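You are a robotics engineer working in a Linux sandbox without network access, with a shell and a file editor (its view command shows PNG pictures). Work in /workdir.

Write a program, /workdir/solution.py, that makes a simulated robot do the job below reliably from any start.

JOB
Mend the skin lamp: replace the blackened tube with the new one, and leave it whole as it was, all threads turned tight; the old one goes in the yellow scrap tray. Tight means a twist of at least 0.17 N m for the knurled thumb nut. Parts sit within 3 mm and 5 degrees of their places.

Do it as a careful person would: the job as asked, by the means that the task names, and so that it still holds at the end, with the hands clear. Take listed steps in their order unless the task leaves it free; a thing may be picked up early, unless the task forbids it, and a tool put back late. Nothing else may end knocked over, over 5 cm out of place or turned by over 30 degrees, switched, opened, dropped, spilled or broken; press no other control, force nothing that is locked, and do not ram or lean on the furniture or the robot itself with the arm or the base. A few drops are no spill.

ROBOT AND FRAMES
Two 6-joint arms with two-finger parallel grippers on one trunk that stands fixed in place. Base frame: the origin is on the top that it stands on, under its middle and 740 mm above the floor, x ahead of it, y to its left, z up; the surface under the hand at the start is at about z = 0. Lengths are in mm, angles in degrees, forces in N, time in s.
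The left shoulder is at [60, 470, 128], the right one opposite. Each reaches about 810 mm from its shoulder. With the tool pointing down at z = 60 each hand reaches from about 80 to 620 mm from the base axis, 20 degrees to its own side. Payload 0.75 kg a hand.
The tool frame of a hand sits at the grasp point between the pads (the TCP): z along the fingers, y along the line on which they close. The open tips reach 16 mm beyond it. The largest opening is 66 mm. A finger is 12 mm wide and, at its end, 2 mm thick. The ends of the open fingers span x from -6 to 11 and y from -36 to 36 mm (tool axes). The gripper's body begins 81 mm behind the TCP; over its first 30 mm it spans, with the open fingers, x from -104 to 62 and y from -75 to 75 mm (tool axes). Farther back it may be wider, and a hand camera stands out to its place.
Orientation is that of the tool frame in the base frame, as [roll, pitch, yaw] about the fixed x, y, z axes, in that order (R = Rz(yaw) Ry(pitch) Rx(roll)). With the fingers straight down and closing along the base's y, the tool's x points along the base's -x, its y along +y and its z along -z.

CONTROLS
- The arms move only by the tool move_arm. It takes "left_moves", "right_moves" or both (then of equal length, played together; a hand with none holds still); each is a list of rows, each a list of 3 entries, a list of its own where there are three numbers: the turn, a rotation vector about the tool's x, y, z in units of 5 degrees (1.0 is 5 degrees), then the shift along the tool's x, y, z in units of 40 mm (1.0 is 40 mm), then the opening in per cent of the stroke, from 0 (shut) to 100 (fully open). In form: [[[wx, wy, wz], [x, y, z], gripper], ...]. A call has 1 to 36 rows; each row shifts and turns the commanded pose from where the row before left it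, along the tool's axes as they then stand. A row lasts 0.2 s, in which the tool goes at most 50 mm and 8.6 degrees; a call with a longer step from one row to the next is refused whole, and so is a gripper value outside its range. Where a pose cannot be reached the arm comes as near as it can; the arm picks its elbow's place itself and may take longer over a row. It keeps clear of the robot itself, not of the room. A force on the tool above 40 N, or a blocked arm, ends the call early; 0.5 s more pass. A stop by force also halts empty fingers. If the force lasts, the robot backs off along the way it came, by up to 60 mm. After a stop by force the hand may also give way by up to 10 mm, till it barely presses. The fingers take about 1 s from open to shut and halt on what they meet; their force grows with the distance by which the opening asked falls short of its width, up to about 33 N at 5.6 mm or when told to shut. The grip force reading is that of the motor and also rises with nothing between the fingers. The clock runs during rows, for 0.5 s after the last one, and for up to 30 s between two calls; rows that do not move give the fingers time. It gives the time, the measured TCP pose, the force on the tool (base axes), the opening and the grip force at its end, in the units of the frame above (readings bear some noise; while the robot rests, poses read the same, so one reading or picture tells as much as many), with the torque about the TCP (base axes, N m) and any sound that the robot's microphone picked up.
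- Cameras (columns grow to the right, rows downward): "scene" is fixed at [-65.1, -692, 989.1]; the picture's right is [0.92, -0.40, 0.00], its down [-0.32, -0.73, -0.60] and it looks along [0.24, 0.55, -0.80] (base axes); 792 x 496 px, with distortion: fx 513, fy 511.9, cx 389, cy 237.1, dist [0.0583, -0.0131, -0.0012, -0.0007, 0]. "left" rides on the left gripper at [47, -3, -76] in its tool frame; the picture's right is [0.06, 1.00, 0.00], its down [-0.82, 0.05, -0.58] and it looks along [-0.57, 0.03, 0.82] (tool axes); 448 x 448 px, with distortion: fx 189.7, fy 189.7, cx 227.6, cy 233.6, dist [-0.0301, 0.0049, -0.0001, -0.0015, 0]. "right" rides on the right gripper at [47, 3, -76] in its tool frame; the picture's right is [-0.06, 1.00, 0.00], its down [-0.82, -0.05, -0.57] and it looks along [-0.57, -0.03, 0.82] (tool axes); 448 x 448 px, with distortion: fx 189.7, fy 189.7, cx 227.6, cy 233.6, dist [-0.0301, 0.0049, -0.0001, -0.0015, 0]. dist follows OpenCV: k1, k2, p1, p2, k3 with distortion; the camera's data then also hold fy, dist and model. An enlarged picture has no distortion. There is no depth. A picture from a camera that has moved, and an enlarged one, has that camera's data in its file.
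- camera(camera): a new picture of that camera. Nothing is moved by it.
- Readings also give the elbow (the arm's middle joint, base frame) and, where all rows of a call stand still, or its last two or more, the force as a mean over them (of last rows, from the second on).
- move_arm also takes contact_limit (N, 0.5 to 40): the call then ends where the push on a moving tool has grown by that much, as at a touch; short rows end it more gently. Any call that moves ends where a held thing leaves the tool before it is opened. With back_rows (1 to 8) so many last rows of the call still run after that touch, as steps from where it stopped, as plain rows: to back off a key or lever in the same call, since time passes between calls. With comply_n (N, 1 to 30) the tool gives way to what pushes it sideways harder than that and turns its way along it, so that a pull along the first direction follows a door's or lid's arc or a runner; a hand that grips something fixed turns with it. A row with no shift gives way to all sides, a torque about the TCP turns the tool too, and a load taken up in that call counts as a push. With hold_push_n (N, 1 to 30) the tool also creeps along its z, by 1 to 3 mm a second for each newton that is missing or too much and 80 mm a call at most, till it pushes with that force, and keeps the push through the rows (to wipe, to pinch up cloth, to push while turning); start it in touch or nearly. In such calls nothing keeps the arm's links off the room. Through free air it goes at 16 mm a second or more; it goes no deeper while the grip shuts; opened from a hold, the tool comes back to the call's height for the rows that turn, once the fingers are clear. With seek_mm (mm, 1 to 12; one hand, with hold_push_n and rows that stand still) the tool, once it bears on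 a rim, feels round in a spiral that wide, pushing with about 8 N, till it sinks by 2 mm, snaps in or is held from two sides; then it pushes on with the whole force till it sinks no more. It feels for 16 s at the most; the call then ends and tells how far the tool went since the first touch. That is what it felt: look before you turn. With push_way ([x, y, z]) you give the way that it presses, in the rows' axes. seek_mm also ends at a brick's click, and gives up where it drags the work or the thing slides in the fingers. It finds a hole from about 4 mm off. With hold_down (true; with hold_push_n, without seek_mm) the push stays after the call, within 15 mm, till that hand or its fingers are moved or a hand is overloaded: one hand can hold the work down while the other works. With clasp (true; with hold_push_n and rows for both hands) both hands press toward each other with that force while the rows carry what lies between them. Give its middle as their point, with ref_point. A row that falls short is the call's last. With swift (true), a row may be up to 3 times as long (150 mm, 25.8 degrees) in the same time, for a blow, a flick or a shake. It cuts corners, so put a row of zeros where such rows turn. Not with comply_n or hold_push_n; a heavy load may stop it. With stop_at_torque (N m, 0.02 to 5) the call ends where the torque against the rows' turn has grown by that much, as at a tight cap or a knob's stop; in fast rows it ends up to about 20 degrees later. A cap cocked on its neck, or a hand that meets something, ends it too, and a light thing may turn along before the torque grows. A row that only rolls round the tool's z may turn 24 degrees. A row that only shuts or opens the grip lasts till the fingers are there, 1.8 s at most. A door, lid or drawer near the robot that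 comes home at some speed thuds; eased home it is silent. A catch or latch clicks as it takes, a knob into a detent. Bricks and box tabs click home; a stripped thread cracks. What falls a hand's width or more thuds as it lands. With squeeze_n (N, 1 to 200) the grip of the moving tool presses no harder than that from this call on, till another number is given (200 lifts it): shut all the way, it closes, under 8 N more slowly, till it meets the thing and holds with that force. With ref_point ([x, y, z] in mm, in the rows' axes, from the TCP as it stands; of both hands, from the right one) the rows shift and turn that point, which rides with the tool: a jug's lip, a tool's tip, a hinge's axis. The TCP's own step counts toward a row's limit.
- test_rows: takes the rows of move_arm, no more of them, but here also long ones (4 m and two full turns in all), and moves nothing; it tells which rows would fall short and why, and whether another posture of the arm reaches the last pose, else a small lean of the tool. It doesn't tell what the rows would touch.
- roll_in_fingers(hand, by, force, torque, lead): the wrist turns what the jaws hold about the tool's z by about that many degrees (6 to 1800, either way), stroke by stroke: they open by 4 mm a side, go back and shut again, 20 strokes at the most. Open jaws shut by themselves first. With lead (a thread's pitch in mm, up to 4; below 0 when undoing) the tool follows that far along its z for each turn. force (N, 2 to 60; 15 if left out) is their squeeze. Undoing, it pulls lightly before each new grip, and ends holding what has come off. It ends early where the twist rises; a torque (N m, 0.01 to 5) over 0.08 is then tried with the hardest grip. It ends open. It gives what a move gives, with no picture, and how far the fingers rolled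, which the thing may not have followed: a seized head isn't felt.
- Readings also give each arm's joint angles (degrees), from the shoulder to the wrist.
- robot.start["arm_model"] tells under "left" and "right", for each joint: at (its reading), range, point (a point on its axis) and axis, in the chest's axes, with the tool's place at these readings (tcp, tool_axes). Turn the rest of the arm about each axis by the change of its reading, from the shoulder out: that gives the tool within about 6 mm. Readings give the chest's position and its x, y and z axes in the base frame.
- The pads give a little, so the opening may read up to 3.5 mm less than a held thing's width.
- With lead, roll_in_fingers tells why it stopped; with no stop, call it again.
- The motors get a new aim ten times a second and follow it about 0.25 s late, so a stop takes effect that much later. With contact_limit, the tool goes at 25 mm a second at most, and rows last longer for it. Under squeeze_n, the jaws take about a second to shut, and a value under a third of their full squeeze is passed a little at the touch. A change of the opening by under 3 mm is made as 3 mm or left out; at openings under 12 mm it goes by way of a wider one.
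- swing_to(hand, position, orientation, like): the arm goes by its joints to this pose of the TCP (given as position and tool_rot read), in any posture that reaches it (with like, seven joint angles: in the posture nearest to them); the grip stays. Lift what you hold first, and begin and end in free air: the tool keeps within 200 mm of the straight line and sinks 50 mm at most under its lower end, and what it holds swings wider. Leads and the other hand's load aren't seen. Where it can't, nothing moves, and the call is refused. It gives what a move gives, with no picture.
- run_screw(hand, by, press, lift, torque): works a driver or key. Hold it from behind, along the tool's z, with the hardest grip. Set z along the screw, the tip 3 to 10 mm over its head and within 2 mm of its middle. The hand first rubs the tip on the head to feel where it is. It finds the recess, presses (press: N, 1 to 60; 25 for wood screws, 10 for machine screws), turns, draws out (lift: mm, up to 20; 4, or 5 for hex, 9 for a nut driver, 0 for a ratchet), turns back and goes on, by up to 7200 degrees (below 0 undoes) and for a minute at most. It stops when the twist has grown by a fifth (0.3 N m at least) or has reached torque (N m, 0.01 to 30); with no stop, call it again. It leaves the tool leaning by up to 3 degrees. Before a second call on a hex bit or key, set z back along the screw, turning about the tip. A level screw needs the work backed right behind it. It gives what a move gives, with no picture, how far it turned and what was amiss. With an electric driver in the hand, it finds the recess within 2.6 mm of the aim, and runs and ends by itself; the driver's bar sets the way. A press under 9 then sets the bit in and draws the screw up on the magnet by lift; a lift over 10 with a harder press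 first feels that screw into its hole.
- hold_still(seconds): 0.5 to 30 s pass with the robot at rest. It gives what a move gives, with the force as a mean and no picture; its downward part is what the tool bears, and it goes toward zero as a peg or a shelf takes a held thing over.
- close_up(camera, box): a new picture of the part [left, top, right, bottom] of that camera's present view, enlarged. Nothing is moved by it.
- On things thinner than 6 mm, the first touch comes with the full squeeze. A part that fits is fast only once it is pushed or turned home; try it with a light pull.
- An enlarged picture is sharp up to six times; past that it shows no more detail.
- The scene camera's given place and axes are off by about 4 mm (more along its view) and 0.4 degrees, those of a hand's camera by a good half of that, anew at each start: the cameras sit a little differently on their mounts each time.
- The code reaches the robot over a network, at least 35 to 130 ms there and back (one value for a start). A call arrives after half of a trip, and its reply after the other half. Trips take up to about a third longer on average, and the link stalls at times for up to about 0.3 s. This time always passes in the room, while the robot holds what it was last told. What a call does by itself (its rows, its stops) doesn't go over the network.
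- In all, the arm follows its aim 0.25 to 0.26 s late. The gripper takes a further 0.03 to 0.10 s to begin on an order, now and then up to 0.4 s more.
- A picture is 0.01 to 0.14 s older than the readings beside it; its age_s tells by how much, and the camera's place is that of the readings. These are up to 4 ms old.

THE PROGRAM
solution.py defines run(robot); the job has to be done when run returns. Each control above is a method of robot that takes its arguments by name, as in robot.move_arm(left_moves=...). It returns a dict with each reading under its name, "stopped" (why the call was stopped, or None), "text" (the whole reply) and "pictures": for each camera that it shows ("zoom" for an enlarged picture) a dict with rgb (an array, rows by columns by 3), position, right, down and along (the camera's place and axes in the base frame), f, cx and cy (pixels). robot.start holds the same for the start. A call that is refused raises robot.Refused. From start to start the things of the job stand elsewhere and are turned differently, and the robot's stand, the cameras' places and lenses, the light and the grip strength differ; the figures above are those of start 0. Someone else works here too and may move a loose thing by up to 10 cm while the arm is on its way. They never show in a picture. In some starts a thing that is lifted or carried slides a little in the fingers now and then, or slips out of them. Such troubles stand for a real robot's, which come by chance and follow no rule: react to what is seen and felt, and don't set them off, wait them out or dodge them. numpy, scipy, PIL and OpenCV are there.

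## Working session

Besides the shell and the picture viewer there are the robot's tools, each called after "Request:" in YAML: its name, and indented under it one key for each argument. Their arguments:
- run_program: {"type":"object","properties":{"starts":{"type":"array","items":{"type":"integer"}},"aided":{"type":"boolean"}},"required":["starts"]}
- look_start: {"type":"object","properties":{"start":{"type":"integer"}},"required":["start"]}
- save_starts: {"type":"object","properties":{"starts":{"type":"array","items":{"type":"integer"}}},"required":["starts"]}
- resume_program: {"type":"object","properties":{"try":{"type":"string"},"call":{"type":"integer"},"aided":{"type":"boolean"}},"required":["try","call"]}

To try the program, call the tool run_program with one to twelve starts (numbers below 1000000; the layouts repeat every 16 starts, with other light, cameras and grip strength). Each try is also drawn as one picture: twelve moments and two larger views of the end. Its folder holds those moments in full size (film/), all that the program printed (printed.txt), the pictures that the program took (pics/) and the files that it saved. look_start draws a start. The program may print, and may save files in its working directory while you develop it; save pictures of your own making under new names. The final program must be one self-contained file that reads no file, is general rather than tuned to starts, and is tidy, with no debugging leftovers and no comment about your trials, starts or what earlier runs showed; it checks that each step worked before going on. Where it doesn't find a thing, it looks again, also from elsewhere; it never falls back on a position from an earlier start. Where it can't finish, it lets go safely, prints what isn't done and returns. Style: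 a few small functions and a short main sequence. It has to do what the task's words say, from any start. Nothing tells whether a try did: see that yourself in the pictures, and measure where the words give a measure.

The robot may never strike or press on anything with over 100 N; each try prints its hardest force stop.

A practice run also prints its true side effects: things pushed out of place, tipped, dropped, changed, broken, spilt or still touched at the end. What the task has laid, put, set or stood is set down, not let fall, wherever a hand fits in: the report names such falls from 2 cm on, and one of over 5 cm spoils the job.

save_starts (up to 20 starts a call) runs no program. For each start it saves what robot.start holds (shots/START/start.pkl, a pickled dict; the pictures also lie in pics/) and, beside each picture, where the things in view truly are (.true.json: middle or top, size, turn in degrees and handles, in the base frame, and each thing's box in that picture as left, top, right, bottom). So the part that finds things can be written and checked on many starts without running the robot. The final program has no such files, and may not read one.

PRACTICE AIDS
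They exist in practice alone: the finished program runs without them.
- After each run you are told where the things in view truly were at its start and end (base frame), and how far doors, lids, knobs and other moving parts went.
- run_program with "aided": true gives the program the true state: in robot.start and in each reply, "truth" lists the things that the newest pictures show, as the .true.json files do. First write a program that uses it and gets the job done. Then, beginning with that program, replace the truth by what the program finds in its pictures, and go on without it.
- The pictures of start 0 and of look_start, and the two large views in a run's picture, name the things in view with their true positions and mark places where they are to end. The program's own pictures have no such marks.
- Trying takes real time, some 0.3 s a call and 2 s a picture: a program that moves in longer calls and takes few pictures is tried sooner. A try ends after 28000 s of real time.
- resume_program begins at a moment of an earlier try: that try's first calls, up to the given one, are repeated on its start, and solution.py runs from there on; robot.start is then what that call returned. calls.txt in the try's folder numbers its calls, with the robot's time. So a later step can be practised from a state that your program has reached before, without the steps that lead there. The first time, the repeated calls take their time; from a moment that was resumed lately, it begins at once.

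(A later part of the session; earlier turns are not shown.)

View /workdir/v/a.png

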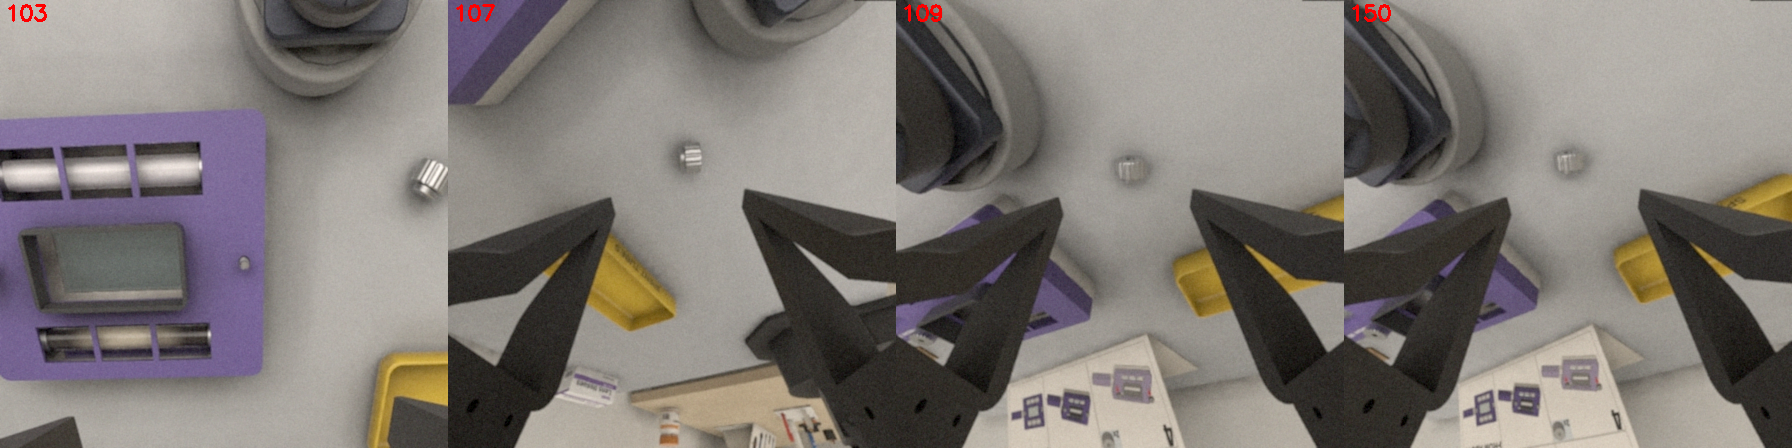

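```bash
cd /workdir && wc -l src/* && cat src/a_vision.py
```

```text
  301 src/a_vision.py
  336 src/b_hand.py
  420 src/c_job.py
 1057 total
"""Mend the skin lamp: nuts off, cover off, change the blackened tube, cover on, nuts tight.

Things are found by fitting models of their edges to the pictures. The hands lie some way
off their readings, so each one is lined up by its own camera just above its goal.
Poses are 4 x 4 matrices, in mm and degrees. The lamp's frame lies on the table under the
middle of the cover, with x along the tubes; the cover shares it while it is in place.
"""
from collections import namedtuple
from contextlib import suppress
from functools import lru_cache
from itertools import product

import cv2
import numpy as np
from numpy.linalg import inv, norm
from scipy.ndimage import gaussian_filter as blur
from scipy.spatial.transform import Rotation

X, Y, Z = np.eye(3)


# ---------------------------------------------------------------- geometry

def rot(*vector):
    return Rotation.from_rotvec(vector, degrees=True).as_matrix()


def rotvec(R):
    return Rotation.from_matrix(R[:3, :3]).as_rotvec(degrees=True)


def frame(R, place=(0, 0, 0)):
    T = np.eye(4)
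    T[:3, :3], T[:3, 3] = R[:3, :3], place
    return T


def shift(*way):
    return frame(np.eye(3), way)


def apply(T, points):
    return np.asarray(points, float) @ T[:3, :3].T + T[:3, 3]


def unit(v):
    return v / (norm(v, axis=-1, keepdims=True) + 1e-12)


def wrap(angle, period=360):
    return (angle + period / 2) % period - period / 2


def bearing(v):
    return np.degrees(np.arctan2(v[1], v[0]))


def gap(A, B):
    """The shift and the turn that take pose B to pose A."""
    return np.r_[A[:3, 3] - B[:3, 3], rotvec(A @ inv(B))]


def nudge(T, change):
    return frame(rot(*change[3:]) @ T[:3, :3], T[:3, 3] + change[:3])


def level(T, height):
    return frame(rot(0, 0, bearing(T[:3, 0])), (T[0, 3], T[1, 3], height))


def down(heading, place=(0, 0, 0), lean=0):
    """A tool pose with the fingers down, the camera facing the heading, the wrist leaning back."""
    return frame(rot(0, 0, heading) @ np.diag([-1., 1, -1]) @ rot(0, -lean, 0), place)


def corners(low, high):
    return np.array(list(product(*zip(low, high))), float)


# ---------------------------------------------------------------- edge models
# A model gives the edges that show from an eye. Across an edge the named map of the picture,
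# times gain, falls from inside to outside; on mirroring metal it may go either way.

Edges = namedtuple('Edges', 'points along outward map gain either', defaults=[False])


def outline(boxes, step=3):
    """Points and normals on the straight sides of boxes (x, y, half x, half y, corner)."""
    rows = []
    for (x, y, hx, hy, corner), side in product(boxes, (1, -1)):
        xs, ys = (np.linspace(corner - h, h - corner, int(2 * (h - corner) / step) + 2) for h in (hx, hy))
        rows += [(x + t, y + side * hy, 0, side) for t in xs] + [(x + side * hx, y + t, side, 0) for t in ys]
    return np.array(rows, float)


def silhouette(shape, bottom, top, eye, behind=()):
    """The edges of an upright prism, but for those hidden behind the given blocks."""
    outward = np.c_[shape[:, 2:], np.zeros(len(shape))]
    facing = ((eye[:2] - shape[:, :2]) * shape[:, 2:]).sum(1) > 0
    points = np.c_[shape[:, :2], np.where(facing, bottom, top)]
    for block in behind:
        cuts = (np.array(block)[:, None] - points) / (eye - points + 1e-9)
        free = np.maximum(cuts.min(0).max(1), 0) >= cuts.max(0).min(1)
        points, outward = points[free], outward[free]
    return points, np.cross(outward, Z), outward


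def ring(radius, height, count):
    outward = np.array([rot(0, 0, 360 * i / count) @ X for i in range(count)])
    return radius * outward + height * Z, np.cross(outward, Z), outward


RIM, INNER_RIM = outline([(0, 0, 100, 76, 10)]), outline([(0, 0, 97, 73, 10)])
HOOD, LENS, TRAY = outline([(0, 0, 50, 24, 7)]), outline([(0, 0, 47, 21, 2)], 2), outline([(0, 0, 95, 45, 10)])
WINDOWS = outline([(x, y, 19.5, 12.75, 2) for x in (-43, 0, 43) for y in (-50, 50)]) * [1, 1, -1, -1]
CRADLES = outline([(x, y, 10.6, 12, 1.5) for x in (-69, 69) for y in (-50, 50)], 1.5)


def cover_edges(eye):
    hood = [((-51, -25, 45.1), (51, 25, 66))]
    return [Edges(*silhouette(RIM, 22, 45, eye, hood), 'purple', 1),
            Edges(*silhouette(WINDOWS, 42, 45, eye, hood), 'vivid', .8),
            Edges(*silhouette(HOOD, 45, 65, eye), 'vivid', -.8)]


def lens_edges(eye):
    return [Edges(*silhouette(LENS, 14, 14, eye), 'light', -2.5)]


def body_edges(eye):
    tubes = [((-74, y - 8, 22), (74, y + 8, 35.9)) for y in (-50, 50)]
    closed_sides = CRADLES[CRADLES[:, 0] * CRADLES[:, 2] >= 0]
    return lens_edges(eye) + [Edges(*silhouette(closed_sides, 14, 36.5, eye, tubes), 'light', -1),
                              Edges(*silhouette(RIM, 22, 22, eye), 'light', 3),
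                              Edges(*silhouette(INNER_RIM, 22, 22, eye), 'light', -3)]


def tray_edges(eye):
    return [Edges(*silhouette(TRAY, 2, 28, eye), 'warm', 3)]


def nut_edges(eye):
    return [Edges(*ring(radius, 16, 40), 'light', 4, True) for radius in (3.35, 11.95)]


def tube_edges(eye, stretch=np.linspace(-57, 57, 40), gain=4):
    """A stretch of the glass's sides, and its borders with the caps; the tube lies along x."""
    toward, rim = unit(eye * [0, 1, 1]), np.arccos(8 / max(norm(eye[1:]), 9))
    sides, ends = (np.outer(np.cos(rim * part), toward) + np.outer(np.sin(rim * part), np.cross(X, toward))
                   for part in (np.repeat([1, -1], len(stretch)), np.tile(np.linspace(-.7, .7, 12), 2)))
    axial = np.outer(np.repeat([1, -1], 12), X)
    return [Edges(np.outer(np.tile(stretch, 2), X) + 8 * sides, np.tile(X, (len(sides), 1)), sides, 'light', gain),
            Edges(59 * axial + 8 * ends, np.cross(X, ends), axial, 'light', gain)]


def old_tube_edges(eye):
    blackened = np.linspace(36, 57, 14)
    return tube_edges(eye, np.r_[blackened, -blackened], -4) + tube_edges(eye, np.linspace(-20, 20, 12))[:1]


def finger_edges(opening):
    heel, toe, outer = np.array([(-2.1, 0, 16), (7.9, 0, 16), (7.9, 1.43, 16)])
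    lines = ((heel, (-14.28, 4, -40), 20, (-1, -1, 0)), (toe, heel - toe, 10, (0, -1, 1)),
             (outer, (6.06, 12.6, -30), 20, (1, 0, 0)))
    rows = [np.array([start + np.array(run) * (i + 1) / (count + 1) + opening / 2 * Y, run, out]) * [1, side, 1]
            for side in (1, -1) for start, run, count, out in lines for i in range(count)]
    points, along, outward = np.array(rows).transpose(1, 0, 2)
    return [Edges(points, unit(along), outward, 'light', -1.5)]


# ---------------------------------------------------------------- vision

class View:
    """A picture, its maps less the camera's colour cast, the camera's pose and the pixels that aren't to be used."""

    def __init__(self, picture, cast=0):
        self.rgb = cv2.GaussianBlur(picture['rgb'].astype(np.float32), (0, 0), .7)
        axes = np.array([picture['right'], picture['down'], picture['along']]).T
        self.pose = frame(Rotation.from_matrix(axes).as_matrix(), picture['position'])
        self.focus = np.array([picture['f'], picture.get('fy', picture['f'])])
        self.centre = np.array([picture['cx'], picture['cy']]) - .5
        self.distortion = picture.get('dist', [0] * 5)
        r, g, b = cv2.split(self.rgb)
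        warm = (g - b) / (g + b + 12) - cast
        self.maps = dict(light=np.log((r + g + b) / 3 + 15), warm=warm, purple=np.clip(-15 * warm - .45, 0, 1),
                         vivid=np.log(np.maximum(-warm * (g + b + 12), 5)))
        self.blind = np.ones(r.shape, np.uint8)
        self.blind[4:-4, 4:-4] = 0

    def pixels(self, points):
        x, y, z = np.moveaxis(apply(inv(self.pose), points), -1, 0)
        x, y = x / np.maximum(z, 1), y / np.maximum(z, 1)
        k1, k2, p1, p2, _ = self.distortion
        r = np.minimum(x * x + y * y, 4)
        bend = 1 + k1 * r + k2 * r * r + 2 * np.clip(p1 * y + p2 * x, -.01, .01)
        return np.stack([x * bend + p2 * r, y * bend + p1 * r], -1) * self.focus + self.centre

    def hide(self, points):
        cv2.fillConvexPoly(self.blind, cv2.convexHull(np.clip(self.pixels(points), -9999, 9999).astype(np.int32)), 1)


def sample(image, pixels):
    grid = np.clip(pixels, -9999, 9999).astype(np.float32).reshape(len(pixels), -1, 2)
    values = cv2.remap(image, grid[..., 0], grid[..., 1], cv2.INTER_LINEAR, borderMode=cv2.BORDER_REPLICATE)
    return values.reshape(pixels.shape[:-1] + image.shape[2:])


def plane(middle, cells, cell, height):
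    x, y = np.mgrid[-cells:cells + 1, -cells:cells + 1] * cell
    return np.dstack([middle[0] + x, middle[1] + y, np.full(x.shape, height)])


def match_edges(view, pose, edges, reach):
    """For each model point: the nearby edge's pixel and normal, if it is found, if it is in view."""
    at, ahead, out = (view.pixels(apply(pose, edges.points + .1 * d)) for d in (0, edges.along, edges.outward))
    normal = unit((ahead - at)[:, ::-1] * [1, -1])
    normal *= np.sign(((out - at) * normal).sum(1))[:, None]
    shown = sample(view.blind, at) == 0
    offsets = np.arange(-reach - 2, reach + 2.1, .5)
    line = edges.gain * sample(view.maps[edges.map], at[:, None] + normal[:, None] * offsets[:, None])
    fall, offsets = (line[:, :-8] + line[:, 2:-6] - line[:, 6:-2] - line[:, 8:]) / 2, offsets[4:-4]
    fall, each = abs(fall) if edges.either else fall, np.arange(len(at))
    best = (fall * (1 - .5 * (offsets / reach) ** 2)).argmax(1)
    at, found = at + normal * offsets[best, None], shown & (fall[each, best] > .4)
    # The steepest change of colour gives the edge to a fraction of a pixel.
    offsets = np.arange(-3.5, 3.6, .5)
    colour = sample(view.rgb, at[:, None] + normal[:, None] * offsets[:, None])
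    slope = ((colour[:, 3:] - colour[:, :-3]) * unit(colour[:, -3] - colour[:, 2])[:, None]).sum(2)
    peak = slope[:, 1:-1].argmax(1) + 1
    a, b, c = (slope[each, peak + i] for i in (-1, 0, 1))
    at = at + normal * (offsets[peak] + .75 + .5 * np.clip((a - c) / (2 * (a - 2 * b + c) - 1e-6), -1, 1))[:, None]
    return at, normal, found & (b >= a) & (b >= c) & (sample(view.blind, at) == 0), shown


Fit = namedtuple('Fit', 'pose count share')


def fit(view, model, guess, slack):
    """Pull a model onto the picture; slack tells how far off each of the guess's six values may be."""
    pose, stiffness = guess, 1 / np.square(slack, dtype=float)
    for reach in (12, 6, 3, 2, 2):
        groups = [edges for edges in model(apply(inv(pose), view.pose[:3, 3])) if len(edges.points)]
        at, normal, found, shown = map(np.concatenate, zip(*[match_edges(view, pose, e, reach) for e in groups]))
        points, at, normal = np.concatenate([e.points for e in groups])[found], at[found], normal[found]
        for scale in np.maximum(reach / np.arange(1, 6), .5):
            placed = apply(pose, points)
            pixels = view.pixels(placed)
            miss = ((at - pixels) * normal).sum(1)
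            slope = np.stack([((view.pixels(placed + .01 * d) - pixels) * normal).sum(1) / .01 for d in (X, Y, Z)], 1)
            slope = np.c_[slope, np.radians(np.cross(placed - pose[:3, 3], slope))]
            weighted = slope.T * .5 / (scale + miss ** 2 / scale) ** 2
            pose = nudge(pose, np.linalg.solve(weighted @ slope + np.diag(stiffness),
                                               weighted @ miss - stiffness * gap(pose, guess)))
    count = (abs(miss) < .8).sum()
    return Fit(pose, count, count / max(shown.sum(), 1))


def search(view, model, guess, radius, turns, cell, count=4):
    """The poses, shifted and turned on the table from the guess, that lie best on edges."""
    cell = max(cell, .7 * norm(guess[:3, 3] - view.pose[:3, 3]) / view.focus[0])
    size = max(norm(edges.points, axis=1).max() for edges in model(1000 * Z))
    span, margin = int(radius / cell), int(size / cell) + 2

    @lru_cache(None)
    def field(name, gain, either, height):
        pixels = view.pixels(plane(guess[:3, 3], span + margin, cell, height))
        flat = cv2.GaussianBlur(-3 * gain * sample(view.maps[name], pixels), (0, 0), .6)
        fall = np.gradient(flat, axis=0) + 1j * np.gradient(flat, axis=1)
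        usable = cv2.dilate(sample(view.blind, pixels), None) == 0
        return ((usable * fall / np.hypot(abs(fall), .6)) ** (1 + either)).astype(np.complex64)

    poses, scores = [nudge(guess, np.r_[0, 0, 0, 0, 0, turn]) for turn in turns], []
    for pose in poses:
        groups, score = model(apply(inv(pose), view.pose[:3, 3])), 0
        skip = 1 + sum(len(edges.points) for edges in groups) // 200 * 2
        for edges in groups:
            for point, out in zip(edges.points[::skip] @ pose[:3, :3].T, edges.outward[::skip] @ pose[:3, :3].T):
                i, j = margin + np.round(point[:2] / cell).astype(int)
                near = field(*edges[3:], pose[2, 3] + 4 * round(point[2] / 4))[i:i + 2 * span + 1, j:j + 2 * span + 1]
                score = score + (near * complex(out[0], -out[1]) ** (1 + edges.either)).real
        scores.append(score)
    scores, found, apart = np.array(scores), [], 1 + margin // 6
    for _ in range(count):
        turn, i, j = np.unravel_index(scores.argmax(), scores.shape)
        found.append(shift((i - span) * cell, (j - span) * cell, 0) @ poses[turn])
        scores[:, max(i - apart, 0):i + apart + 1, max(j - apart, 0):j + apart + 1] = -np.inf
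    return found


def knurl_score(view, points):
    """How much each point of a half-millimetre grid looks like a lone patch of short stripes, and their bearing."""
    pixels = view.pixels(points)
    light, blind = blur(sample(view.maps['light'], pixels), 1), cv2.dilate(sample(view.blind, pixels), np.ones((9, 9)))
    fall = np.gradient(light, axis=0) + 1j * np.gradient(light, axis=1)
    fall *= (1 - blind) / np.hypot(abs(fall), .03)
    grain = blur(fall ** 2, 7) * (1 - abs(blur(fall, 7)) / (blur(abs(fall), 7) + 1e-6))
    angle, busy = np.angle(-grain) / 2, abs(fall) ** 2 + .15 * blind
    cells, beyond = np.indices(grain.shape).T, 34 * np.dstack([np.sin(angle), np.cos(angle)])
    striped = abs(grain) - np.maximum(sample(abs(grain), cells + beyond), sample(abs(grain), cells - beyond))
    lone, coloured = 2 * blur(busy, 14) - 3 * blur(busy, 50), 2 * blur(abs(sample(view.maps['warm'], pixels)), 20)
    return striped + lone - coloured, np.degrees(angle)
```

```bash
cd /workdir && cat src/b_hand.py
```

```text
class Thing:
    """Something to be found, with the least fit that counts as a find and its last known pose."""

    def __init__(self, name, model, count, share, height=0, slack=(20, 20, 8, 4, 4, 5)):
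        self.name, self.model, self.count, self.share = name, model, count, share
        self.height, self.slack = height, slack
        self.pose, self.twins, self.is_level, self.is_lost = None, [], False, True

    def fits(self, view, guess, radius, turn):
        starts = search(view, self.model, guess, radius, np.arange(-turn, turn + 1, 5), 2 + radius // 150)
        return [fit(view, self.model, start, self.slack) for start in [guess] + starts]

    def locate(self, view, guess, radius, turn=0):
        """The thing's pose near the guess, or None; the places of its twins don't count."""
        share = self.share * (.8 if radius <= 20 else 1)
        fits = [f for f in self.fits(view, guess, radius, turn) if f.count >= self.count and f.share >= share
                and all(norm(f.pose[:2, 3] - twin[:2]) > 25 for twin in self.twins)]
        return max(fits, key=lambda f: f.count).pose if fits else None

    def locate_held(self, view, guess):
        pose = self.locate(view, guess, 10)
        return guess if pose is None else pose


class Nut(Thing):
    """A nut that stands on its boss or on its head."""

    def __init__(self):
        super().__init__('nut', nut_edges, 30, .35, slack=(5, 5, 5, 1, 1, .1))

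    def fits(self, view, guess, radius, turn):
        for start in [guess] + search(view, self.model, guess, radius, [0], .5):
            found = fit(view, self.model, start, self.slack)
            hole, top = (view.pixels(apply(found.pose, ring(radius, 16, 20)[0])) for radius in (2, 5.2))
            is_pierced = sample(view.maps['light'], top).min() - np.median(sample(view.maps['light'], hole)) > .2
            if is_pierced and np.median(abs(sample(view.maps['warm'], top))) < .12:
                yield found

    def locate_held(self, view, guess):
        """The fingers hide its sides, so the picture tells its direction but not its distance."""
        pose = super().locate_held(view, guess)
        ray = apply(pose, 16 * Z) - view.pose[:3, 3]
        return shift(*ray * (guess[2, 3] - pose[2, 3]) / ray[2]) @ pose


class LyingNut(Thing):
    """A nut on its side, with its axis along x; it is known by its knurl."""

    def __init__(self, least_score):
        super().__init__('lying nut', None, 0, least_score)

    def fits(self, view, guess, radius, turn):
        points = plane(guess[:3, 3], 2 * radius + 40, .5, guess[2, 3] + 22)
        points, score, angle = (grid[40:-40, 40:-40] for grid in (points, *knurl_score(view, points)))
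        for _ in range(4):
            best, heading = np.unravel_index(score.argmax(), score.shape), bearing(guess[:3, 0])
            pose = frame(rot(0, 0, heading + wrap(angle[best] - heading, 180)), points[best] - 22 * Z)
            yield Fit(pose, score[best], score[best])
            score[norm(points - points[best], axis=2) < 15] = -1


# ---------------------------------------------------------------- hands

class Trouble(Exception):
    """What keeps a step from going on."""


OPEN, ARM_LENGTH, WORKING_REACH, LOOKOUT_HEIGHT = 66, 580, 555, 320
# Places to look for things, ahead of an arm's foot and inward from it.
LOOKOUTS = (110, 310), (240, 0), (240, 250), (200, -250), (380, -100), (200, 420), (140, 140), (100, 490)


class Hand:
    """One arm. Its pose is the reading, mended by the tilt and the sag that its camera has shown."""

    def __init__(self, robot, side, readings):
        self.robot, self.side, self.readings = robot, side, readings
        self.arm = robot.start['arm_model'][side]
        self.shoulder = np.array(self.arm['point'][1]) + readings['chest position']
        self.foot = self.shoulder[:2]
        self.tilt, self.sag, self.cast, self.opening = np.zeros(3), 0, 0, OPEN
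        self.eye = inv(self.pose) @ View(robot.start['pictures'][side]).pose
        self.load, self.held, self.heard = None, np.eye(4), ''

    def read(self, name):
        return np.array(self.readings[f'{self.side}_{name}'], float)

    def read_pose(self):
        return frame(Rotation.from_euler('xyz', self.read('tool_rot'), degrees=True).as_matrix(), self.read('position'))

    def azimuth(self, pose):
        return bearing(pose[:2, 3] - self.foot)

    def wrist(self, pose):
        """The angle of the last joint in a pose that points down."""
        return wrap(self.azimuth(pose) - bearing(pose[:3, 1]) + 90)

    def error(self, pose):
        return np.r_[0, 0, -self.sag, rot(0, 0, self.azimuth(pose)) @ self.tilt]

    @property
    def pose(self):
        return nudge(self.read_pose(), self.error(self.read_pose()))

    def is_at(self, goal, tolerance):
        miss = gap(goal, self.pose)
        return norm(miss[:2]) < tolerance and abs(miss[2]) < 4 and norm(miss[3:]) < 1.2 * tolerance

    def reaches(self, thing):
        return norm(thing.pose[:2, 3] - self.foot) < WORKING_REACH

    def within_reach(self, pose):
        """The pose, brought down and in as far as the arm's length demands."""
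        wrist = apply(pose, -200 * Z) - self.shoulder
        height = min(wrist[2], np.sqrt(max(ARM_LENGTH ** 2 - norm(wrist[:2]) ** 2, 170 ** 2)))
        out = min(norm(wrist[:2]), np.sqrt(ARM_LENGTH ** 2 - height ** 2))
        return shift(*np.r_[out * unit(wrist[:2]), height] - wrist) @ pose

    def jacobian(self):
        chain, columns = shift(*self.readings['chest position']), []
        for j in (0, 1, 3, 4, 5, 6):
            axis, point = chain[:3, :3] @ self.arm['axis'][j], apply(chain, self.arm['point'][j])
            columns.append(np.r_[np.radians(np.cross(axis, self.read('position') - point)), axis])
            turn = rot(*axis * (self.read('joint angles')[j] - self.arm['at'][j]))
            chain = frame(turn, point - turn @ point) @ chain
        return np.array(columns).T

    # Moving

    def play(self, steps, **options):
        """Run (turn, shift) steps in the tool's axes; tells whether one of the options stopped them."""
        rows = [[(turn / 5).tolist(), (way / 40).tolist(), 100 * self.opening / OPEN] for turn, way in steps]
        for first in range(0, len(rows), 36):
            reply = self.robot.move_arm(**{self.side + '_moves': rows[first:first + 36]}, **options)
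            self.readings.update(reply)
            self.heard += ''.join(line for line in reply['text'].splitlines() if line.startswith('heard'))
            if self.load and self.read('width') < 8:
                thing, self.load = self.load, None
                thing.pose, thing.is_lost = self.pose @ self.held, True
                raise Trouble(f'the {thing.name} slipped out of the fingers')
            if len(rows) > 1 and 'out of reach' in reply['text'] or reply['stopped'] and not options:
                raise Trouble(reply['stopped'] or f"the {self.side} arm can't get there")
            if reply['stopped']:
                return True
        return False

    def go(self, *path, step=30, **options):
        now, steps = self.read_pose(), []
        for goal in path:
            change = gap(nudge(goal, -self.error(goal)), now)
            count = 1 + int(max(norm(change[:3]) / step, norm(change[3:]) / 8))
            for _ in range(count):
                steps.append((change[3:] @ now[:3, :3] / count, change[:3] @ now[:3, :3] / count))
                now = nudge(now, change / count)
        return self.play(steps, **options)

    def rise(self, height, step=10):
        self.go(self.within_reach(shift(0, 0, height) @ self.pose), step=step)

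    def roll(self, angle, deeper=0, step=24, **options):
        count = 1 + int(abs(angle) / step)
        return self.play([(angle / count * Z, deeper / count * Z)] * count, **options)

    def face(self, pose):
        self.roll(self.wrist(pose) - self.read('joint angles')[6])

    def push(self, force, **options):
        self.play([(0 * Z, 0 * Z)] * 8, hold_push_n=force, **options)

    def ease(self):
        """Take a push off, so that the hand doesn't plunge when it lets go."""
        for _ in range(12):
            if self.read('contact_force')[2] > 5:
                self.rise(2.5)

    def travel(self, goal, height=100):
        """Go up, then across to above the goal, keeping off the arm's foot and within the wrist's range."""
        start, end = (shift(0, 0, max(height - T[2, 3], 0)) @ T for T in (self.pose, goal))
        start[2, 3] = max(start[2, 3], end[2, 3])
        turn = self.azimuth(end) - self.azimuth(start) - self.wrist(end) + self.wrist(start)
        lean, way = rotvec(end @ inv(frame(rot(0, 0, turn)) @ start)), (end - start)[:2, 3]
        path = [start] * 3
        for part in np.linspace(0, 1, 2 + int(max(norm(way) / 24, (abs(turn) + norm(lean)) / 7))):
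            out = start[:2, 3] + part * way - self.foot
            place = np.r_[self.foot + unit(out) * max(norm(out), 185), start[2, 3]]
            path.append(frame(rot(*part * lean) @ rot(0, 0, part * turn) @ start[:3, :3], place))
        self.go(*map(self.within_reach, path + [path[-1], end]))

    def settle(self, goal, tolerance):
        """Come to rest at the goal with every joint arriving from the same side, past its friction."""
        for _ in range(4):
            joints = self.jacobian()
            up = np.linalg.solve(joints, [0, 0, 12, 0, 0, 0])
            side = np.sign(up)
            side[[0, 3, 5]] = 1, -np.sign(joints[:3, 0] @ joints[:3, 3]), 1
            detour = joints @ (side * np.maximum(abs(up), 1.4))
            self.go(*[nudge(goal, detour * part) for part in (1, 1, .7, .4, .2, .07, 0)])
            if self.is_at(goal, tolerance):
                return

    def lower(self, goal, beyond=12):
        """Feel the way down to the goal and beyond it; tells how far above it the hand came to bear."""
        short = np.inf
        for limit in (6, 8, 10, 12, 12, 12):  # the joints' friction can pass for a light touch
            self.go(shift(0, 0, -beyond) @ goal, step=2.5, contact_limit=limit)
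            before, short = short, self.pose[2, 3] - goal[2, 3]
            if short < 2 or limit > 8 and before - short < 1:
                break
        return short

    # Gripping

    def jaws(self, opening):
        self.opening, self.load, self.held = opening, None, np.eye(4)
        self.roll(0)

    def grip(self, width):
        self.jaws(0)
        if not width - 4.5 < self.read('width') < width + 3:
            raise Trouble(f'the fingers shut to {self.read("width")} mm instead of {width} mm')

    def take(self, thing, width):
        self.grip(width)
        self.load, self.held = thing, inv(self.pose) @ thing.pose

    def release(self):
        self.ease()
        if self.load:
            self.load.pose = self.pose @ self.held
        self.jaws(min(max(self.opening, 1.2 * float(self.read('width')) + 7), OPEN))
        self.rise(max(40, 100 - self.pose[2, 3]), step=5)

    # Seeing

    def view(self, box=None):
        """A picture, or an enlarged part of it, with the fingers hidden."""
        view = View(self.robot.close_up(camera=self.side, box=box)['pictures']['zoom'] if box
                    else self.robot.camera(camera=self.side)['pictures'][self.side], self.cast)
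        view.pose = self.pose @ self.eye
        finger = np.r_[corners((-3, -1.5, 17), (9.5, 3, 17)), corners((-34, 7, -70), (27, 38, -70))]
        for side in (1, -1):
            view.hide(apply(self.pose, (finger + self.read('width') / 2 * Y) * [1, side, 1]))
        return view

    def calibrate(self):
        """Find where the camera sits on its mount from the fingers, and its colour cast from the table."""
        self.jaws(40)
        view = View(self.robot.close_up(camera=self.side, box=[130, 110, 330, 310])['pictures']['zoom'])
        view.pose = self.eye
        fingers = fit(view, lambda eye: finger_edges(self.read('width')), np.eye(4), (2, 2, 2, .15, .15, .15))
        if fingers.share > .5:
            self.eye = inv(fingers.pose) @ self.eye
        self.jaws(OPEN)
        self.cast += np.median(self.view().maps['warm'][:200])

    def note(self, thing, pose):
        """Keep the pose that was seen; a thing that is known to stand level shows the hand's own error."""
        if thing.is_level:
            seen = inv(self.pose) @ pose
            self.tilt += rot(0, 0, -self.azimuth(self.pose)) @ np.degrees(np.cross(pose[:3, 2], Z))
            self.sag += (self.pose @ seen)[2, 3]
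            pose = level(self.pose @ seen, 0)
        thing.pose, thing.is_lost = pose, False

    def sight(self, thing):
        """See afresh where the thing is, and how the load sits in the fingers."""
        view = self.view()
        if self.load:
            self.held = inv(self.pose) @ self.load.locate_held(view, self.pose @ self.held)
        for radius, turn in ((20, 5), (60, 90)):
            pose = thing.locate(view, thing.pose, radius, turn)
            if pose is not None:
                self.note(thing, pose)
                return view
        thing.is_lost = True
        raise Trouble(f"the {thing.name} isn't where it was")

    def look_down(self, place, box=None):
        if not self.load:
            self.opening = OPEN
        out = place[:2] - self.foot
        self.travel(down(0, (*self.foot + unit(out) * np.clip(norm(out), 185, 470), LOOKOUT_HEIGHT)))
        return self.view(box)

    def lookouts(self, thing):
        """The places to look down on: where the thing was last, then all over the arm's reach."""
        places = [self.foot + (ahead, -inward * np.sign(self.foot[1])) for ahead, inward in LOOKOUTS]
        return places if thing.pose is None else [thing.pose[:2, 3]] + places

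    def find(self, thing):
        for place in self.lookouts(thing):
            view = self.look_down(place)
            for height in (thing.height, thing.height + 25):
                pose = thing.locate(view, frame(rot(0, 0, 90), (*place, height)), 300, 90)
                if pose is not None:
                    return self.note(thing, pose)
        raise Trouble(f"the {thing.name} can't be found")

    def line_up(self, thing, offset, hover, tolerance=1, height=100):
        """Hover over the pose that puts the load, or the bare tool, at this offset on the thing; give that pose."""
        if thing.is_lost:
            self.find(thing)
        if not self.load:
            self.jaws(OPEN)
        for tries in range(10):
            aim = shift(0, 0, hover) @ thing.pose @ offset @ inv(self.held)
            miss = gap(aim, self.pose)
            if tries and self.is_at(aim, tolerance * max(1, tries / 4)):
                return shift(0, 0, -hover) @ aim
            if norm(miss[:2]) > 25 or norm(miss[3:]) > 20:
                self.travel(aim, height)
            else:
                self.settle(aim, .7 * tolerance)
            self.sight(thing)
        raise Trouble(f"the hand doesn't come to rest over the {thing.name}")

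    def reach(self, goal, opening, beyond=0):
        self.jaws(opening)
        if self.lower(goal, beyond) > 4.5:
            raise Trouble('something is in the way of the fingers')

    def set_down(self, pose, height=100):
        goal = pose @ inv(self.held)
        self.travel(goal, height)
        self.go(shift(0, 0, 30) @ goal, step=15)
        self.lower(goal)
        self.release()

    def back_off(self):
        if self.pose[2, 3] < 130:
            self.rise(40, step=5) if self.load else self.release()

    def stand_back(self):
        self.travel(down(0, (*self.foot + (240, 0), LOOKOUT_HEIGHT)))
```

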